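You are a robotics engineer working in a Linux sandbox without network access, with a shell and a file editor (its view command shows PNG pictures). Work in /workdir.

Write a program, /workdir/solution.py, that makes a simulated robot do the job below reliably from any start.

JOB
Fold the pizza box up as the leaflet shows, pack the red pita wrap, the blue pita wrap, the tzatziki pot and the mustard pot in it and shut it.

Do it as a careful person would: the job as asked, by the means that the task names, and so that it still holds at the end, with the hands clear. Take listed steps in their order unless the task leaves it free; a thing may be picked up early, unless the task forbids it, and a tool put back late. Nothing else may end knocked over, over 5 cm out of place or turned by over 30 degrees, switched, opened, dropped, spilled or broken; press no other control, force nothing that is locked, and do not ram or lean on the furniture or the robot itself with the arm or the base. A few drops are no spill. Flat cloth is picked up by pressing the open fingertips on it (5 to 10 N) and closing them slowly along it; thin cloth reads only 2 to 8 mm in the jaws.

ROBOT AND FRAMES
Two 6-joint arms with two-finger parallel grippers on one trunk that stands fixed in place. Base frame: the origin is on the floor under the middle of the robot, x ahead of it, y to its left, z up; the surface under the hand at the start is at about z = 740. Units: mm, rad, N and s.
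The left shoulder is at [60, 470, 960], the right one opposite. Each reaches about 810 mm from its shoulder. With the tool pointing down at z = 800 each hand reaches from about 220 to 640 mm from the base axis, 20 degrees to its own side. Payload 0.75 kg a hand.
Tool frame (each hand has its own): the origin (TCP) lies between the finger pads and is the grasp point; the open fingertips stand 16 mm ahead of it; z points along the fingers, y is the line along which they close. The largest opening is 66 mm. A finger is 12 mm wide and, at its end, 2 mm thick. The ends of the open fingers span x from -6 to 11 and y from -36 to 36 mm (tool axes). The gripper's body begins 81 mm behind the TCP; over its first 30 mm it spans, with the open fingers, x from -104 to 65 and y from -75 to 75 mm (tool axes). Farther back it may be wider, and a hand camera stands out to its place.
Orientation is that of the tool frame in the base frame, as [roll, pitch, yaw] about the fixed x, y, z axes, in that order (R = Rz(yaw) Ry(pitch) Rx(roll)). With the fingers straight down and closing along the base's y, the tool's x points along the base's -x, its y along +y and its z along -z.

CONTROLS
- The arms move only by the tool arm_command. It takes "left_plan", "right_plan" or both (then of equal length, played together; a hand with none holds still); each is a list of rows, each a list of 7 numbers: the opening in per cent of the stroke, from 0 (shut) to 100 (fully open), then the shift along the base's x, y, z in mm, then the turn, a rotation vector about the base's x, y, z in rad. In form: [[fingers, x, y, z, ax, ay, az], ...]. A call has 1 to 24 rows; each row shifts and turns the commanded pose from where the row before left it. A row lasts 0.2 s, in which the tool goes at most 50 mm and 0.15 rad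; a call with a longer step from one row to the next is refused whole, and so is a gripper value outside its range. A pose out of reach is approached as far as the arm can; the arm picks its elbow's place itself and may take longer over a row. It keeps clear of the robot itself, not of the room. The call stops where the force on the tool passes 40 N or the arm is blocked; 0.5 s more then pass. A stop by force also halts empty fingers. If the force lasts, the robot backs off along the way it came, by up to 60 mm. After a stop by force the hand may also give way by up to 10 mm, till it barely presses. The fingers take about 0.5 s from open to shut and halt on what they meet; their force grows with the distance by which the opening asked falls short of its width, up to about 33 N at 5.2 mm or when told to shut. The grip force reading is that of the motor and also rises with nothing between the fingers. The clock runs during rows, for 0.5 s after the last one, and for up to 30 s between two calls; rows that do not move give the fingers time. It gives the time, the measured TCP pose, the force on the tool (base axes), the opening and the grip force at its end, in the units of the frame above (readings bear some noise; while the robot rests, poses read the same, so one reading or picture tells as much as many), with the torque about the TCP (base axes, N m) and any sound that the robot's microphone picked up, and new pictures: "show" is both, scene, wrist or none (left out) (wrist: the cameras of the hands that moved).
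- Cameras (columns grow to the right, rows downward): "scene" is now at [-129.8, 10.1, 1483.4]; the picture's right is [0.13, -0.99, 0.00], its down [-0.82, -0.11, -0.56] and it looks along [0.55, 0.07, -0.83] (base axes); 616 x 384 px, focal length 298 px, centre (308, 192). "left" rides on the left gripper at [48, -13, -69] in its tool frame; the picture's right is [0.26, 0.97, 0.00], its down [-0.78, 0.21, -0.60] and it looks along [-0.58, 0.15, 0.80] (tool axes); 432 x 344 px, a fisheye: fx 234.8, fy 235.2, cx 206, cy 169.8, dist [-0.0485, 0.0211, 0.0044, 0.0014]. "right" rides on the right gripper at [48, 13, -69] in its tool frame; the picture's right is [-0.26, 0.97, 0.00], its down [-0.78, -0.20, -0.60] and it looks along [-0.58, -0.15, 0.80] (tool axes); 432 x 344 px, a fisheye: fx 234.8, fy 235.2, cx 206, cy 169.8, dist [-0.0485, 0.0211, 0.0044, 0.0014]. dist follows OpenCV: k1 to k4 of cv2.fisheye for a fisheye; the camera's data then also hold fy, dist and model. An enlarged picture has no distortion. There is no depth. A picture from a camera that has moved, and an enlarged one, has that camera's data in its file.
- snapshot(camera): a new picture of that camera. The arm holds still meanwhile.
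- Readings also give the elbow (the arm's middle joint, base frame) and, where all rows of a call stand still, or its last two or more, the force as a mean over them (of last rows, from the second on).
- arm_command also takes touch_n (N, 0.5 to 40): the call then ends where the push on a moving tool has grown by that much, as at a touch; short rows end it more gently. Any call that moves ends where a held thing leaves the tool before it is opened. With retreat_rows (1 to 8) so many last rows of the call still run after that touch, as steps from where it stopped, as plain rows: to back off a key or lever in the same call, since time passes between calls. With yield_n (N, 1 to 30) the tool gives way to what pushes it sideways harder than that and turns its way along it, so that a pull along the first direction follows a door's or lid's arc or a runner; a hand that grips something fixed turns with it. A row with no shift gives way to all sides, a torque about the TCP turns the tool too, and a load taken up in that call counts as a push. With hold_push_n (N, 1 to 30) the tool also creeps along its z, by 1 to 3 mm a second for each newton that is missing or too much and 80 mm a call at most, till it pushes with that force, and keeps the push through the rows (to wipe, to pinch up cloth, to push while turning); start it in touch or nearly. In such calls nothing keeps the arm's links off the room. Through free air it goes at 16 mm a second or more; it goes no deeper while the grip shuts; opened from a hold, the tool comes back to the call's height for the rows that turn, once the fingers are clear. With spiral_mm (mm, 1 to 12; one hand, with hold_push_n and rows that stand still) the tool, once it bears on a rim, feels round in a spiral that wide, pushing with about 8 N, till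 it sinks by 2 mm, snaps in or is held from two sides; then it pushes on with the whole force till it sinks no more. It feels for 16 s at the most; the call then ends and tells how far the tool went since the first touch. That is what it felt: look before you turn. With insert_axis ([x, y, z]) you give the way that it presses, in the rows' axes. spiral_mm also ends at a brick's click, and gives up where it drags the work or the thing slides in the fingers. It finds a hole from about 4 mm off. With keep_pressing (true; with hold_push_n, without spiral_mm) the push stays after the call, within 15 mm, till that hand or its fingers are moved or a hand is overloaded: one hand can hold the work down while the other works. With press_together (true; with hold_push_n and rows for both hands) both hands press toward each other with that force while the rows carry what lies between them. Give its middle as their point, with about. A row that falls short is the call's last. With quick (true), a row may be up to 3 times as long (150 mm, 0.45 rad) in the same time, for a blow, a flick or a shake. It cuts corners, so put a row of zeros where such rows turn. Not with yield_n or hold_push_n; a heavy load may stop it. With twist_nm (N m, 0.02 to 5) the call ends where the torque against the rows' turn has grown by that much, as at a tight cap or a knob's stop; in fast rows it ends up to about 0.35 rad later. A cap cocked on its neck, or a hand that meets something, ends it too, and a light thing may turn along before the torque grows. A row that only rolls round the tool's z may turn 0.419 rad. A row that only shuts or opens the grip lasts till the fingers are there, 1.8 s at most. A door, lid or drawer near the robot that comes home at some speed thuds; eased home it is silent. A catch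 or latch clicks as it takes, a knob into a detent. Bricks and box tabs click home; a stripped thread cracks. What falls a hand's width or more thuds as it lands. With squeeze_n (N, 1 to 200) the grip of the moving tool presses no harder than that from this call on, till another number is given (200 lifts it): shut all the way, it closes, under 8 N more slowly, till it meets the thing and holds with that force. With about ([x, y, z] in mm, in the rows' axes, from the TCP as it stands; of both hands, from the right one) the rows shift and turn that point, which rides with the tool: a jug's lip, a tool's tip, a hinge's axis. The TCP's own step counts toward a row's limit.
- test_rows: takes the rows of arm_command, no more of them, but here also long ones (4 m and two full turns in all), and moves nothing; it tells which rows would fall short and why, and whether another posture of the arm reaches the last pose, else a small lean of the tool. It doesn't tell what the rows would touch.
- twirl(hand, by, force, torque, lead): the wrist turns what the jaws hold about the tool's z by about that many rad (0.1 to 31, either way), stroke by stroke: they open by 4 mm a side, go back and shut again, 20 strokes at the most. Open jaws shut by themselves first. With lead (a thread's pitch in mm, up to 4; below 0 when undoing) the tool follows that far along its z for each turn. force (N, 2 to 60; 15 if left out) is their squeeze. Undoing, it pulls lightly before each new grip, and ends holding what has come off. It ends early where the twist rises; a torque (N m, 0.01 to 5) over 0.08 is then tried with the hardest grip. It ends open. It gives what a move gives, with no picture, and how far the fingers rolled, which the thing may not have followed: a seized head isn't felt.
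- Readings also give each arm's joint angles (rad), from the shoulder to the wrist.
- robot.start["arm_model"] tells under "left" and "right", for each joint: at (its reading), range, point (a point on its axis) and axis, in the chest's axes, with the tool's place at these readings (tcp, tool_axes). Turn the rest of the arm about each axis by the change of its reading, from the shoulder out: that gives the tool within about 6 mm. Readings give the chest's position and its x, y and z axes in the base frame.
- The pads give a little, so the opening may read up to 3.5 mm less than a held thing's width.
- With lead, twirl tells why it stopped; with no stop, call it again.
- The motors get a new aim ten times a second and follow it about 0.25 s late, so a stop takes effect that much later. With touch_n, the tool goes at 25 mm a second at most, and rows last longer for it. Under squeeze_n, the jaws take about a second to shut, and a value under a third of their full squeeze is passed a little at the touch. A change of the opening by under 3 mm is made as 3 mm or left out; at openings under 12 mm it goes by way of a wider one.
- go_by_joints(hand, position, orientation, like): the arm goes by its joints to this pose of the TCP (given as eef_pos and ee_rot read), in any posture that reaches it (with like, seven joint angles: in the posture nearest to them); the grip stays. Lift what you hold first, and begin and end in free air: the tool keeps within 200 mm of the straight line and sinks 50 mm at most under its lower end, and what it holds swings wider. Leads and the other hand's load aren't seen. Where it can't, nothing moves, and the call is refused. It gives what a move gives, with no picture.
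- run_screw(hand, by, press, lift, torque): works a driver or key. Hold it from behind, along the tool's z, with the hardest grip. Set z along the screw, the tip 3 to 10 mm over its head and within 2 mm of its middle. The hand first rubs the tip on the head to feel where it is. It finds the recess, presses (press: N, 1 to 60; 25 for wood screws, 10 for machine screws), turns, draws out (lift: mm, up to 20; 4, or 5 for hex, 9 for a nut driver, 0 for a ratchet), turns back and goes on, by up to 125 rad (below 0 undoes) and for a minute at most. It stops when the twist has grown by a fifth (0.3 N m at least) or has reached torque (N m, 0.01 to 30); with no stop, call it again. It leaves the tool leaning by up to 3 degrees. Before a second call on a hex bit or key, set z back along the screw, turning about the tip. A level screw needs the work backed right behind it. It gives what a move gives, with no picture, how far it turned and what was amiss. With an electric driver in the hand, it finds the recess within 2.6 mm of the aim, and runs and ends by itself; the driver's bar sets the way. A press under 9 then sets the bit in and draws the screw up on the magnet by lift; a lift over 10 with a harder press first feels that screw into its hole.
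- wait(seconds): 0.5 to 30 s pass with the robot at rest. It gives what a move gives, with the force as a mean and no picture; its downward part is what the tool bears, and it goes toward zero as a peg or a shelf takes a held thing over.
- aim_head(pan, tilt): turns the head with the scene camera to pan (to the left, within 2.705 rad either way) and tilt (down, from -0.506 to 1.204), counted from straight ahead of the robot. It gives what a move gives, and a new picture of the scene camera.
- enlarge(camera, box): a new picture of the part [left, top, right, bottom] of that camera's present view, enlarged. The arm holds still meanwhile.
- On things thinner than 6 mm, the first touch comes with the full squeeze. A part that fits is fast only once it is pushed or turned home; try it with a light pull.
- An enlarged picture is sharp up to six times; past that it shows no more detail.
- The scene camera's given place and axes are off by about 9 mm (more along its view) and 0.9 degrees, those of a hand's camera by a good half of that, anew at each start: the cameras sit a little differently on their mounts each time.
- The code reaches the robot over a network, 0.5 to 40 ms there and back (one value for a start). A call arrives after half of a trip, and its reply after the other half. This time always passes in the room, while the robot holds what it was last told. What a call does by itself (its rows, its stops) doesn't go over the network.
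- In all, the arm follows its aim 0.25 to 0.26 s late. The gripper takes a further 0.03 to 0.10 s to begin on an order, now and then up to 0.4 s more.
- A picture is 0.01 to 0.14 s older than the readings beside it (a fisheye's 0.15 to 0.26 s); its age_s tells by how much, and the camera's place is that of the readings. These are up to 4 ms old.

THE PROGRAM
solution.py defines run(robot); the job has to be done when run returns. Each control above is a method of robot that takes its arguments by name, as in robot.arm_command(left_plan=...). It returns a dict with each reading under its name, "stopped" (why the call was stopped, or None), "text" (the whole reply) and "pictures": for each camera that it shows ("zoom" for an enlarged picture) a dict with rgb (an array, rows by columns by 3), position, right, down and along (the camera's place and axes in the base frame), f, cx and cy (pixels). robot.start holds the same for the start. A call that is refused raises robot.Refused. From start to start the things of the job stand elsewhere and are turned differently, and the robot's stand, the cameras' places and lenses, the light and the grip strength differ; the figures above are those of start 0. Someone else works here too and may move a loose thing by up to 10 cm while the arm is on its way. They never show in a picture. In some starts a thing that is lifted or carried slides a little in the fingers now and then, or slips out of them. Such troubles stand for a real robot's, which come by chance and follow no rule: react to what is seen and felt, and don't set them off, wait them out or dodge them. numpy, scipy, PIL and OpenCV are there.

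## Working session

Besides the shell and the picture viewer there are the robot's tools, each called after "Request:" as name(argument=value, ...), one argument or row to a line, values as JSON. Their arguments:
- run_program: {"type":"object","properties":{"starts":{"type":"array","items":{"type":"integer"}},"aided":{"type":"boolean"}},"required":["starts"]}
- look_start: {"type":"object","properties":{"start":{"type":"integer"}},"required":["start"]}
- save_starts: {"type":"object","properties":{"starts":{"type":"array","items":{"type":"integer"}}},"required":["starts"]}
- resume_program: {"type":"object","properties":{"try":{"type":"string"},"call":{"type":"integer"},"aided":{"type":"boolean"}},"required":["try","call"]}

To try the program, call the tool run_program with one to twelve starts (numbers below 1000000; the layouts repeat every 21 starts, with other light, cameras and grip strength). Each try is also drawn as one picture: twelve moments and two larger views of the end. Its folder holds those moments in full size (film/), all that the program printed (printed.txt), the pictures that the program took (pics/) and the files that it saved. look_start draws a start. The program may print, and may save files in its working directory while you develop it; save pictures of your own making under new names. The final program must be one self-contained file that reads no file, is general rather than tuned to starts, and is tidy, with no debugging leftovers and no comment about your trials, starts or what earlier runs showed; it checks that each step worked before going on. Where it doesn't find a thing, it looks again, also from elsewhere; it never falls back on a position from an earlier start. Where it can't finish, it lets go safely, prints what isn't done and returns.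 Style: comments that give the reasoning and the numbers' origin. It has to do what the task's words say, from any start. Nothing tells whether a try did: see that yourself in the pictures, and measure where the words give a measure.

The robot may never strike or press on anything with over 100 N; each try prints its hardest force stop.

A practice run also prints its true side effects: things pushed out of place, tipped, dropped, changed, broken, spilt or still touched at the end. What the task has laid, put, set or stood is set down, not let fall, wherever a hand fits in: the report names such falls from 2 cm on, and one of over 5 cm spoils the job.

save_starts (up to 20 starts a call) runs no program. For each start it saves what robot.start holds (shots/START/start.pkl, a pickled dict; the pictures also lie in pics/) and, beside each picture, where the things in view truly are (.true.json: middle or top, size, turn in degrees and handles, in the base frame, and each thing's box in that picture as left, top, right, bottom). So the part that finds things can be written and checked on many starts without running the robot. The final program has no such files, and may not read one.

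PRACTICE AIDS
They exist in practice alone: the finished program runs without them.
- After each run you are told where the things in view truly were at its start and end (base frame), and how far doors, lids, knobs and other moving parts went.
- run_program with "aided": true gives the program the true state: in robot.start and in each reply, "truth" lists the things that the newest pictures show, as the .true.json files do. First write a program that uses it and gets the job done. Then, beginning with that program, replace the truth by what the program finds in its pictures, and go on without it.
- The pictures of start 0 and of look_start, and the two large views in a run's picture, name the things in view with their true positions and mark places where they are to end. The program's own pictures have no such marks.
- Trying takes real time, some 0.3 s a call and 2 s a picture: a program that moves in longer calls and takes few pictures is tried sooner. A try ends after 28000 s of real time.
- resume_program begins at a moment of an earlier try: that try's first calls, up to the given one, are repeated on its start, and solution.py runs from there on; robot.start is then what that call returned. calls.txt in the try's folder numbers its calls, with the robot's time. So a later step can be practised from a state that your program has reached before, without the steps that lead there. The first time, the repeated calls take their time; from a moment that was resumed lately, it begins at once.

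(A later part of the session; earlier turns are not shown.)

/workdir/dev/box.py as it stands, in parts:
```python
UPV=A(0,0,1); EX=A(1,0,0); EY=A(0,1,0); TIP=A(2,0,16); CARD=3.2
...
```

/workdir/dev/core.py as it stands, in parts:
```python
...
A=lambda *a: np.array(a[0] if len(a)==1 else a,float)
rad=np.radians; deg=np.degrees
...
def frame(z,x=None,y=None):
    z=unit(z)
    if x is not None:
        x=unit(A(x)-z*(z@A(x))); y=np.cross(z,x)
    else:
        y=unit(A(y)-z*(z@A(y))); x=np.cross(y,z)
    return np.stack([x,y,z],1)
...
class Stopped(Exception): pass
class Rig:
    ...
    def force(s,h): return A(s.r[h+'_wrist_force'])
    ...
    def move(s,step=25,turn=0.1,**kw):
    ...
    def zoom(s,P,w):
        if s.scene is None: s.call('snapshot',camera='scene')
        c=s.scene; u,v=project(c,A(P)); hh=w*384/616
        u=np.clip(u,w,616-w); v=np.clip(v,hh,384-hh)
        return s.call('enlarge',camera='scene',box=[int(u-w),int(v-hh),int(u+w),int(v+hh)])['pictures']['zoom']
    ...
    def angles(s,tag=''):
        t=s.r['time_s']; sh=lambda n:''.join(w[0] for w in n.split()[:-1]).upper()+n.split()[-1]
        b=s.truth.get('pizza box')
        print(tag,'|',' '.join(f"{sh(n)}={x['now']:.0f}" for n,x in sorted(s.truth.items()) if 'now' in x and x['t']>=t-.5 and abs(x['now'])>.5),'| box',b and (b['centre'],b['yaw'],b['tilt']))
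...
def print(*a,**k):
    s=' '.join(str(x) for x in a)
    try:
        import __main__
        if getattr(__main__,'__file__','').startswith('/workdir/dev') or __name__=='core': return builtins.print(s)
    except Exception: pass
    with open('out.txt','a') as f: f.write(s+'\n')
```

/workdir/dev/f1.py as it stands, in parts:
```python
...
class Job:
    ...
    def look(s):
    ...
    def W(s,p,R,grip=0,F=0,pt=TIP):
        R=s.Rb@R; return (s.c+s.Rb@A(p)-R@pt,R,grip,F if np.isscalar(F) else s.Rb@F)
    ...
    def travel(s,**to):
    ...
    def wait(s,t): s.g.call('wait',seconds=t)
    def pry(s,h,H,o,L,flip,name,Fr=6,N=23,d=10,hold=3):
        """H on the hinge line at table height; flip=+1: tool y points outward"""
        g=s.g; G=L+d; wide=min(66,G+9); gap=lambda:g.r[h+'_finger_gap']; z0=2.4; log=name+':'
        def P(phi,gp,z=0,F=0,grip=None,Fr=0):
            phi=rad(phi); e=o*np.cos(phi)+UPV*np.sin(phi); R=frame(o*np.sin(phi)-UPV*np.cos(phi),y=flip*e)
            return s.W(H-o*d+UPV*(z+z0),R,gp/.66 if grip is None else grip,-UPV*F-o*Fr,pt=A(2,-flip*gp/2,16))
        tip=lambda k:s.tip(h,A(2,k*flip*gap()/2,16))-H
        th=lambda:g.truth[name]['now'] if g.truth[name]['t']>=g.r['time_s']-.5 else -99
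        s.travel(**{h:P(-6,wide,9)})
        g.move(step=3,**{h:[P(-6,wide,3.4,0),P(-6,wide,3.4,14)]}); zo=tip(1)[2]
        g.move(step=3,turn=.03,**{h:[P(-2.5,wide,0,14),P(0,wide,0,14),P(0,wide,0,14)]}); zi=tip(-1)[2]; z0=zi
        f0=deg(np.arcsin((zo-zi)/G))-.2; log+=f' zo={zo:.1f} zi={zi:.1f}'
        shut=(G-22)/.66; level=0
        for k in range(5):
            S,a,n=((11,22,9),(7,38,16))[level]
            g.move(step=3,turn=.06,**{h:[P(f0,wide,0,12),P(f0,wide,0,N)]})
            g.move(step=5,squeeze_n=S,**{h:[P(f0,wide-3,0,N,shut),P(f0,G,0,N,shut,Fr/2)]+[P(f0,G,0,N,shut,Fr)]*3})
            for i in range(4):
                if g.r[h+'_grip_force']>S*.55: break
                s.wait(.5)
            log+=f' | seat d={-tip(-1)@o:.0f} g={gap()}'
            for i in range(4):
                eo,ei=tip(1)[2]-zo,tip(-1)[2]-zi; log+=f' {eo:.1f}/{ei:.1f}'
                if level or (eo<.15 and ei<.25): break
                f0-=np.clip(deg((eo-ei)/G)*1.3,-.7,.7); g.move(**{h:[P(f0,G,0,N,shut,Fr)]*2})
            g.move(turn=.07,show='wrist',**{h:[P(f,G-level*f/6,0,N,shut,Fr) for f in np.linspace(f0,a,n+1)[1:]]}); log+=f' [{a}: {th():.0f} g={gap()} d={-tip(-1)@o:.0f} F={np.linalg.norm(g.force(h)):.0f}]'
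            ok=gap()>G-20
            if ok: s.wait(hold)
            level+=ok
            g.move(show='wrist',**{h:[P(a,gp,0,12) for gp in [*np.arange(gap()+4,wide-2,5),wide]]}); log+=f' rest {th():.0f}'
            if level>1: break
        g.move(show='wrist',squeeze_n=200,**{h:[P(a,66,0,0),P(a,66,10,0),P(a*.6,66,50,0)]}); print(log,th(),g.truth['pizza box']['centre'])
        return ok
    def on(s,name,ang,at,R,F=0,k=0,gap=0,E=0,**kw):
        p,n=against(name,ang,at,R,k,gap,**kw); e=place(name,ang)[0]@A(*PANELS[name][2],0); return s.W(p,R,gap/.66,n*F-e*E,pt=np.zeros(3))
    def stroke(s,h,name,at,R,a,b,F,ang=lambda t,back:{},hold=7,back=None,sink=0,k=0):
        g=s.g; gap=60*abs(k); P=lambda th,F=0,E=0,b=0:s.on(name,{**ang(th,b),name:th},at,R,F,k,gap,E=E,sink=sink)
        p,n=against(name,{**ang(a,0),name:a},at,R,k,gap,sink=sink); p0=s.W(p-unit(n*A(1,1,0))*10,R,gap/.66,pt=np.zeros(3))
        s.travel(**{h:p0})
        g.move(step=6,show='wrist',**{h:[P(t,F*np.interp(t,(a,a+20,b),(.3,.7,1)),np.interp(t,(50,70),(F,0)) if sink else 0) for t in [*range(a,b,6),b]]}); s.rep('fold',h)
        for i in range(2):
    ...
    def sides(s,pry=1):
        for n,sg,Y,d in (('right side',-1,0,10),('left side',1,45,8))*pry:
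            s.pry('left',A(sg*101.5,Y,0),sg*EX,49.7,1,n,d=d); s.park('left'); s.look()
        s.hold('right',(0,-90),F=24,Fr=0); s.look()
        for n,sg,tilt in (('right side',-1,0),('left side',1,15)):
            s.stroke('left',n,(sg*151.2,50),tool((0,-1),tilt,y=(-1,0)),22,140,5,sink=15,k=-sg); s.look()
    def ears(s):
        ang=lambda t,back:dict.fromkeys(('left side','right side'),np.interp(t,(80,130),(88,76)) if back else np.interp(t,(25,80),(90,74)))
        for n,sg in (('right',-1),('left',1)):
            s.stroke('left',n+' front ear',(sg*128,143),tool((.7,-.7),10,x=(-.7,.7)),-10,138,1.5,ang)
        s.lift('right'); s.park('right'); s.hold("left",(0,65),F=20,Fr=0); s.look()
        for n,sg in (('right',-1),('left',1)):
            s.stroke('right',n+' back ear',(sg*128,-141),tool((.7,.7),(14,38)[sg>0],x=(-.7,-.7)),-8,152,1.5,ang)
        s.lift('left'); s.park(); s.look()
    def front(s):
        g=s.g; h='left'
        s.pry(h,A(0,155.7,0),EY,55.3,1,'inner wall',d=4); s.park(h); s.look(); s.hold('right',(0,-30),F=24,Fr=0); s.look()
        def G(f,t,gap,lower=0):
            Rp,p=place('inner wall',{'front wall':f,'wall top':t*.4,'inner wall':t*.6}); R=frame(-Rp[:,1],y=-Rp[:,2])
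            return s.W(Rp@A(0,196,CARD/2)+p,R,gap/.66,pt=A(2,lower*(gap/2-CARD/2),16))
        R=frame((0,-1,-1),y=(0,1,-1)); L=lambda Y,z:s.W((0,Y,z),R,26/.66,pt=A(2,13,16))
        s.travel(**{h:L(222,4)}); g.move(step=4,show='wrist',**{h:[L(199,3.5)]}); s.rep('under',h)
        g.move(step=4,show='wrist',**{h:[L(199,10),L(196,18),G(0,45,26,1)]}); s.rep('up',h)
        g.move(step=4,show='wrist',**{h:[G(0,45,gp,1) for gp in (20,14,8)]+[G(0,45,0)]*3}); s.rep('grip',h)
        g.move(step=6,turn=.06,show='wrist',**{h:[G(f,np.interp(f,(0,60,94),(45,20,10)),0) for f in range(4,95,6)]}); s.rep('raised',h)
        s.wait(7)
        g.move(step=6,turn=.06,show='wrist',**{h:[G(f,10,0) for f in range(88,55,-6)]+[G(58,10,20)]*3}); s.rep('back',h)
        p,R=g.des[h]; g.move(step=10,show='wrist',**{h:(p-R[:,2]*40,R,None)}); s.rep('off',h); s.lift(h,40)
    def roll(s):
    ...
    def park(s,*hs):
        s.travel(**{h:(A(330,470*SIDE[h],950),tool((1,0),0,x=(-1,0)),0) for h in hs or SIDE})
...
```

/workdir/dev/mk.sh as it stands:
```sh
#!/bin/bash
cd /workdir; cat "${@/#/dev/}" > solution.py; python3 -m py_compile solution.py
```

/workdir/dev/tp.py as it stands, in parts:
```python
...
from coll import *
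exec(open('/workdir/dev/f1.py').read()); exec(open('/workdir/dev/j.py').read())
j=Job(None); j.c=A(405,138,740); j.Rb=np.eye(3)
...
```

View /workdir/v/a.png

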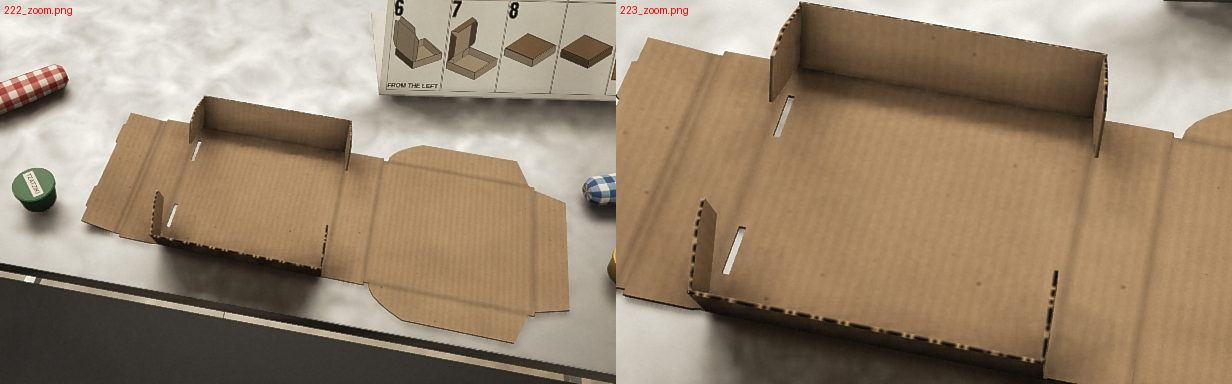

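```bash
cd /workdir; python3 - <<'E'
s=open('/workdir/dev/f1.py').read()
old=s[s.index("    def pry("):s.index("    def on(")]
new='''    def pry(s,h,H,o,L,flip,name,Fr=6,N=23,d=10,hold=3):
        for k in range(3):
            if s.pry1(h,H,o,L,flip,name,Fr,N,d,hold): return
            s.park(h); s.look()
        raise Stopped('pry')
    def pry1(s,h,H,o,L,flip,name,Fr,N,d,hold):
        """H on the hinge line at table height; flip=+1: tool y points outward"""
        g=s.g; G=L+d; gap=lambda:g.r[h+'_finger_gap']; z0=2.4; log=name+':'
        def P(phi,gp=G,z=0,F=0,grip=None,Fr=0,out=0):
            phi=rad(phi); e=o*np.cos(phi)+UPV*np.sin(phi); R=frame(o*np.sin(phi)-UPV*np.cos(phi),y=flip*e)
            return s.W(H+o*(out-d)+UPV*(z+z0),R,gp/.66 if grip is None else grip,-UPV*F-o*Fr,pt=A(2,-flip*gp/2,16))
        tip=lambda k:s.tip(h,A(2,k*flip*gap()/2,16))-H
        th=lambda:g.truth[name]['now'] if g.truth[name]['t']>=g.r['time_s']-.5 else -99
        s.travel(**{h:P(-6,z=9,out=7)})
        g.move(step=3,**{h:[P(-6,z=3.4,out=7),P(-6,z=3.4,F=14,out=7)]}); zo=tip(1)[2]
        g.move(step=3,turn=.03,**{h:[P(f,F=14,out=7) for f in (-2.5,0,0)]}); zi=tip(-1)[2]; z0=zi
        f0=deg(np.arcsin((zo-zi)/G))-.1; log+=f' zo={zo:.1f} zi={zi:.1f} out={tip(1)@o-L:.1f}'
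        g.move(step=2,turn=.03,**{h:[P(f0-2,z=2,F=4,out=7),P(f0-2,z=2,F=4,out=-2,Fr=2)]})
        for i in range(3):
            e=tip(1)@o-L; log+=f' {e:.1f}/{tip(1)[2]-zo:.1f}'
            if e<-.5: break
            g.move(step=2,**{h:[P(f0-2,z=2,F=4,out=-2,Fr=4+2*i)]})
        shut=(G-22)/.66; slid=tip(1)@o-L
        for level,(S,a,n) in enumerate(((11,22,9),(8,38,16))):
            Q=lambda f,gp=G,F=N,grip=shut,Fr=Fr:P(f,gp,0,F,grip,Fr,slid)
            if level: f0+=1; g.move(turn=.06,**{h:[Q(f0,wide,12,None,0),Q(f0,wide,N,None,0)]})
            else: g.move(turn=.02,**{h:[P(f0-2,z=2,F=12,out=slid,Fr=3),Q(f0,G,N,None)]})
            g.move(step=2,squeeze_n=S,**{h:[Q(f0)]*4})
            for i in range(5):
                g0=gap(); s.wait(.5)
                if g0-gap()<.3: break
            log+=f' | seat d={-tip(-1)@o:.0f} g={gap()}'
            for i in range(4):
                eo,ei=tip(1)[2]-zo,tip(-1)[2]-zi; log+=f' {eo:.1f}/{ei:.1f}'
                if level or (eo<.15 and ei<.25): break
                f0-=np.clip(deg((eo-ei)/G)*1.3,-.7,.7); g.move(**{h:[Q(f0)]*2})
            g.move(turn=.07,show='wrist',**{h:[Q(f,G-level*f/6) for f in np.linspace(f0,a,n+1)[1:]]}); log+=f' [{a}: {th():.0f} g={gap()} d={-tip(-1)@o:.0f} F={np.linalg.norm(g.force(h)):.0f}]'
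            ok=gap()>G-20
            if ok: s.wait(hold)
            wide=min(66,G+6)
            g.move(show='wrist',**{h:[Q(a,gp,12,None,0) for gp in [*np.arange(gap()+4,wide-2,5),wide]]}); log+=f' rest {th():.0f}'
            if not ok: break
        g.move(show='wrist',squeeze_n=200,**{h:[P(a,66,0,0),P(a,66,10,0),P(a*.6,66,50,0)]}); print(log,th(),g.truth['pizza box']['centre'])
        return ok
'''
s=s.replace(old,new).replace("s.pry(h,A(0,155.7,0),EY,55.3,1,'inner wall',d=4)","s.pry(h,A(0,162.4,0),EY,48.6,1,'inner wall',d=13)")
s=s.replace("22,140,5,sink=15","22,147,5,sink=15").replace("x=(-.7,.7)),-10,138,","x=(-.7,.7)),-10,130,")
open('/workdir/dev/f1.py','w').write(s)
E
cat > dev/j.py <<'E'
def job(g,j):
    j.park(); j.look(); j.front(); g.zoom(j.c+A(0,0,20),60); j.roll(); g.zoom(j.c+A(0,0,20),60); g.angles()
E
dev/mk.sh core.py box.py f1.py j.py; grep -n "enlarge" runs/045_start4/calls.txt | tail -9
```

```text
102:102 236.5 s enlarge
121:121 296.0 s enlarge
122:122 296.1 s enlarge
150:150 351.3 s enlarge
155:155 361.4 s enlarge
167:167 393.4 s enlarge
168:168 393.5 s enlarge
182:182 424.1 s enlarge
183:183 424.1 s enlarge
```

```bash
cd /workdir && ls dev && cat dev/core.py
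```

```text
an1.py
box.py
cal.pkl
cal1.py
carve.py
coll.py
core.py
e1.py
e10.py
e2.py
e3.py
e4.py
e5.py
e6.py
e7.py
e8.py
e9.py
err.py
f1.py
fit0.py
fr.py
fr2.py
fr3.py
id1.py
id2.py
id3.py
j.py
last.sh
lay.pkl
lay.py
lf.py
mk.sh
mock.py
mont.py
montage.py
old_pry.py
rect.py
res.sh
stiff.py
t1.py
tp.py
vox.npz
import numpy as np, cv2, pickle, json
from scipy.spatial.transform import Rotation as Rot, Slerp
np.set_printoptions(precision=1, suppress=True, linewidth=200)
A=lambda *a: np.array(a[0] if len(a)==1 else a,float)
rad=np.radians; deg=np.degrees
def unit(v): v=np.asarray(v,float); return v/np.linalg.norm(v)
def Rx(a): c,s=np.cos(a),np.sin(a); return np.array([[1,0,0],[0,c,-s],[0,s,c]])
def Ry(a): c,s=np.cos(a),np.sin(a); return np.array([[c,0,s],[0,1,0],[-s,0,c]])
def Rz(a): c,s=np.cos(a),np.sin(a); return np.array([[c,-s,0],[s,c,0],[0,0,1]])
def rexp(v): return cv2.Rodrigues(np.asarray(v,float))[0]
def rlog(R): return Rot.from_matrix(R).as_rotvec()
def frame(z,x=None,y=None):
    z=unit(z)
    if x is not None:
        x=unit(A(x)-z*(z@A(x))); y=np.cross(z,x)
    else:
        y=unit(A(y)-z*(z@A(y))); x=np.cross(y,z)
    return np.stack([x,y,z],1)
SIDE={'left':1,'right':-1}
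UP,OFF,FORE,HAND=300.,59.55,300.,199.7
LINK2TOOL=np.array([[0,0,1],[0,1,0],[-1,0,0.]])
QLO=A(-3.054,-1.815,0.035,-3.054,-1.832,-3.054); QHI=A(3.054,1.221,3.106,3.054,2.199,3.054)
def fk(h,q,full=False):
    s=-SIDE[h]; p0=A(60,470*SIDE[h],960)
    R1=Rz(s*q[0]); R2=R1@Ry(q[1]); p1=p0+R2@A(OFF,0,UP)
    R3=R1@Ry(q[1]+q[2]-np.pi/2); p2=p1+R3[:,0]*FORE
    R4=R3@Rx(s*q[3]); R5=R4@Ry(q[4]); R6=R5@Rx(s*q[5]); p=p2+R6[:,0]*HAND
    R=R6@LINK2TOOL
    if not full: return p,R
    ax=[A(0,0,s),R1[:,1],R1[:,1],s*R3[:,0],R4[:,1],s*R5[:,0]]; pt=[p0,p0,p1,p2,p2,p2]
    J=np.array([np.r_[np.cross(a,p-o),a] for a,o in zip(ax,pt)]).T
    return p,R,J,(p0,p1,p2)
def ik(h,p,R):
    s=-SIDE[h]; w=p-R[:,2]*HAND-A(60,470*SIDE[h],960)
    yaw=np.arctan2(w[1],w[0]); r=np.hypot(w[0],w[1]); L=np.hypot(UP,OFF); d=np.hypot(r,w[2])
    if d>L+FORE-0.5: return None
    up=np.arctan2(w[2],r)+np.arccos((L*L+d*d-FORE**2)/(2*L*d))
    q2=np.pi/2-up-np.arctan2(OFF,UP)
    pitch=np.arctan2(L*np.sin(up)-w[2],r-L*np.cos(up))
    M=(Rz(yaw)@Ry(pitch)).T@R@LINK2TOOL.T
    b=np.arccos(np.clip(M[0,0],-1,1)); a=np.arctan2(M[1,0],-M[2,0]); c=np.arctan2(M[0,1],M[0,2])
    return A(s*yaw,q2,pitch+np.pi/2-q2,s*a,b,s*c)
def cam_axes(c): return np.stack([c['right'],c['down'],c['along']],1)
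def project(c,P,R=None,t=None):
    R=cam_axes(c) if R is None else R; t=c['position'] if t is None else t
    d=(np.asarray(P,float)-t)@R
    if c.get('model')=='fisheye':
        r=np.hypot(d[...,0],d[...,1])+1e-9; th=np.arctan2(r,d[...,2]); k=c['dist']; t2=th*th
        m=th*(1+t2*(k[0]+t2*(k[1]+t2*(k[2]+t2*k[3]))))/r
        return np.stack([c['cx']+c['f']*m*d[...,0],c['cy']+c['fy']*m*d[...,1]],-1)
    return np.stack([c['cx']+c['f']*d[...,0]/d[...,2],c['cy']+c['f']*d[...,1]/d[...,2]],-1)
def rays(c,uv):
    uv=np.asarray(uv,float); x=(uv[...,0]-c['cx'])/c['f']; y=(uv[...,1]-c['cy'])/c.get('fy',c['f'])
    if c.get('model')=='fisheye':
        r=np.hypot(x,y)+1e-9; th=r.copy(); k=c['dist']
        for _ in range(8):
            t2=th*th; th=r/(1+t2*(k[0]+t2*(k[1]+t2*(k[2]+t2*k[3]))))
        return np.stack([np.sin(th)*x/r,np.sin(th)*y/r,np.cos(th)],-1)
    d=np.stack([x,y,np.ones_like(x)],-1); return d/np.linalg.norm(d,axis=-1,keepdims=True)
KJ=A(190,230,200,75,200,20)
SAG=rad(A(0,3.1,.8,1.9,4.5,0))
class Stopped(Exception): pass
class Rig:
    def __init__(s,robot,off=None):
        s.robot=robot; s.r=robot.start; s.log=[]; s.truth={}
        s.off=off or {h:np.zeros(6) for h in SIDE}
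        s.play={}; s.des={}; s.ff={}; s.C={}
        s.cg={h:min(100,s.r[h+'_finger_gap']/0.66) for h in SIDE}
        s.scene=s.r.get('pictures',{}).get('scene'); s.note(s.r)
        for h in SIDE: s.reset(h); s.C[h]=s.cmd(h,ik(h,*s.des[h]),np.zeros(3))
    def note(s,r):
        for x in r.get('truth') or []: s.truth[x['name'].replace('pizza box ','')]=dict(x,t=s.r['time_s'])
    def raw(s,h): return A(s.r[h+'_eef_pos']),Rot.from_euler('xyz',s.r[h+'_ee_rot']).as_matrix()
    def pose(s,h): return fk(h,ik(h,*s.raw(h))+s.off[h])
    def reset(s,h): s.des[h]=s.pose(h); s.C[h]=s.raw(h); s.play[h]=np.zeros(6); s.ff[h]=np.zeros(3)
    def trim(s,*hs):
        for h in hs:
            (p,R),(pd,Rd),(pc,Rc)=s.pose(h),s.des[h],s.C[h]; s.C[h]=(pc+p-pd,R@Rd.T@Rc)
    def force(s,h): return A(s.r[h+'_wrist_force'])
    def call(s,name,**kw):
        r=getattr(s.robot,name)(**kw)
        if 'left_eef_pos' in r: s.r=r
        if 'scene' in r.get('pictures',{}): s.scene=r['pictures']['scene']
        s.note(r)
        s.log.append(dict(name=name,kw=kw,r=r,des=dict(s.des),last={k:v for k,v in s.r.items() if k!='pictures'}))
        return r
    def cmd(s,h,q,F,dq=None):
        p,R,J,_=fk(h,q,True); v=q+J[:3].T@F/1000/KJ
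        if dq is not None: s.play[h]=np.clip(dq/rad(.04) if F.any() else s.play[h]+dq/rad(.1),-1,1)
        lever=-(J[2]-110*np.cross(J[3:].T,R[:,2])[:,2])/1000
        return fk(h,v-s.off[h]-SAG*lever+rad(A(.15,.42+1.475*lever[1],.35,.2,.28,.1))*s.play[h])
    def rows(s,paths,step,turn):
        rows={h:[] for h in paths}
        for i in range(max(len(p) for p in paths.values())):
            seg={}
            for h,pa in paths.items():
                p,R,g,F=(*pa[min(i,len(pa)-1)],None)[:4]; p0,R0=s.des[h]; F0=s.ff[h]
                p=p0 if p is None else A(p); R=R0 if R is None else R; s.cg[h]=s.cg[h] if g is None else g
                F=F0 if F is None else A(0,0,-F) if np.isscalar(F) else A(F)
                seg[h]=(p0,R0,p-p0,rlog(R@R0.T),F0,F-F0); s.des[h]=(p,R); s.ff[h]=F
            n=max(1,*[int(np.ceil(max(np.linalg.norm(d)/step,np.linalg.norm(w)/turn,np.linalg.norm(f)/6)-1e-6)) for _,_,d,w,_,f in seg.values()])
            for h,(p0,R0,d,w,F0,f) in seg.items():
                q=ik(h,p0,R0); c=s.C[h]
                for k in range(1,n+1):
                    q1=ik(h,p0+d*k/n,rexp(w*k/n)@R0)
                    if q1 is None or (q1<QLO).any() or (q1>QHI).any() or np.abs(q1-q).max()>1.2: raise ValueError(f'{h} unreachable {p0+d*k/n} {None if q1 is None else deg(q1)}')
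                    c1=s.cmd(h,q1,F0+f*k/n,q1-q); q=q1
                    rows[h].append([float(s.cg[h]),*map(float,c1[0]-c[0]),*map(float,rlog(c1[1]@c[1].T))]); c=c1
                s.C[h]=c
        return rows
    def move(s,step=25,turn=0.1,**kw):
        paths={h:kw.pop(h) for h in SIDE if h in kw}; kw.pop('free',0)
        paths={h:(list(p) if isinstance(p,list) else [p]) for h,p in paths.items()}
        rows=s.rows(paths,step,turn)
        parts=np.max([np.ceil(np.maximum(np.linalg.norm(A(r)[:,1:4],axis=1)/49,np.linalg.norm(A(r)[:,4:],axis=1)/.148)+1e-9) for r in rows.values()],0).astype(int)
        rows={h:[[x[0],*(v/int(k) for v in x[1:])] for x,k in zip(r,parts) for _ in range(k)] for h,r in rows.items()}
        N=len(next(iter(rows.values()))); show=kw.pop('show',None)
        for a in range(0,N,24):
            k={h+'_plan':rows[h][a:a+24] for h in rows}
            if show and a+24>=N: k['show']=show
            r=s.call('arm_command',**k,**kw)
            if 'out of reach' in r['text'] and not r['stopped']: r['stopped']=[l for l in r['text'].split('\n') if 'out of reach' in l][0].replace('out of reach, approached as far as the arm can','')
            if r['stopped']:
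                print('STOP',r['stopped'][:120])
                for h in (SIDE if 'force on the tool' in r['stopped'] else paths): s.reset(h)
                raise Stopped(r['stopped'])
        return r
    def zoom(s,P,w):
        if s.scene is None: s.call('snapshot',camera='scene')
        c=s.scene; u,v=project(c,A(P)); hh=w*384/616
        u=np.clip(u,w,616-w); v=np.clip(v,hh,384-hh)
        return s.call('enlarge',camera='scene',box=[int(u-w),int(v-hh),int(u+w),int(v+hh)])['pictures']['zoom']
    def aim(s,pan,tilt): return s.call('aim_head',pan=pan,tilt=tilt)['pictures']['scene']
    def say(s,tag,*hs,B=None,pt=(0,0,16)):
        for h in hs:
            p,R=s.pose(h); t=p+R@A(pt); d=s.des[h][0]+s.des[h][1]@A(pt)-t; F=s.force(h)
            if B: t=B[1].T@(t-B[0]); d=B[1].T@d; F=B[1].T@F
            print(f"{tag} {h[0]} #{len(s.log)} tip={t} lag={d} r={deg(np.linalg.norm(rlog(s.des[h][1]@R.T))):.1f} F={F} gap={s.r[h+'_finger_gap']}")
    def angles(s,tag=''):
        t=s.r['time_s']; sh=lambda n:''.join(w[0] for w in n.split()[:-1]).upper()+n.split()[-1]
        b=s.truth.get('pizza box')
        print(tag,'|',' '.join(f"{sh(n)}={x['now']:.0f}" for n,x in sorted(s.truth.items()) if 'now' in x and x['t']>=t-.5 and abs(x['now'])>.5),'| box',b and (b['centre'],b['yaw'],b['tilt']))
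    def save(s): pickle.dump(s.log,open('log.pkl','wb'))
OFF4={'left':rad(A(0.05,-0.2,0.56,-0.54,0.01,1.47)),'right':rad(A(0.05,0.14,-0.35,-0.14,-1.25,0.32))}
def true_box(t):
    d={x['name']:x for x in t}; b=d['pizza box']; c=A(b['centre']); c[2]=740
    yaw=rad(b['yaw']-180)
    if 'pizza box lid' in d and abs(d['pizza box lid']['centre'][2]-741)<2:
        Y=c[:2]-A(d['pizza box lid']['centre'])[:2]; yaw=np.arctan2(-Y[0],Y[1])
    return c,Rz(yaw)
import builtins
_out=[]
def print(*a,**k):
    s=' '.join(str(x) for x in a)
    try:
        import __main__
        if getattr(__main__,'__file__','').startswith('/workdir/dev') or __name__=='core': return builtins.print(s)
    except Exception: pass
    with open('out.txt','a') as f: f.write(s+'\n')
```

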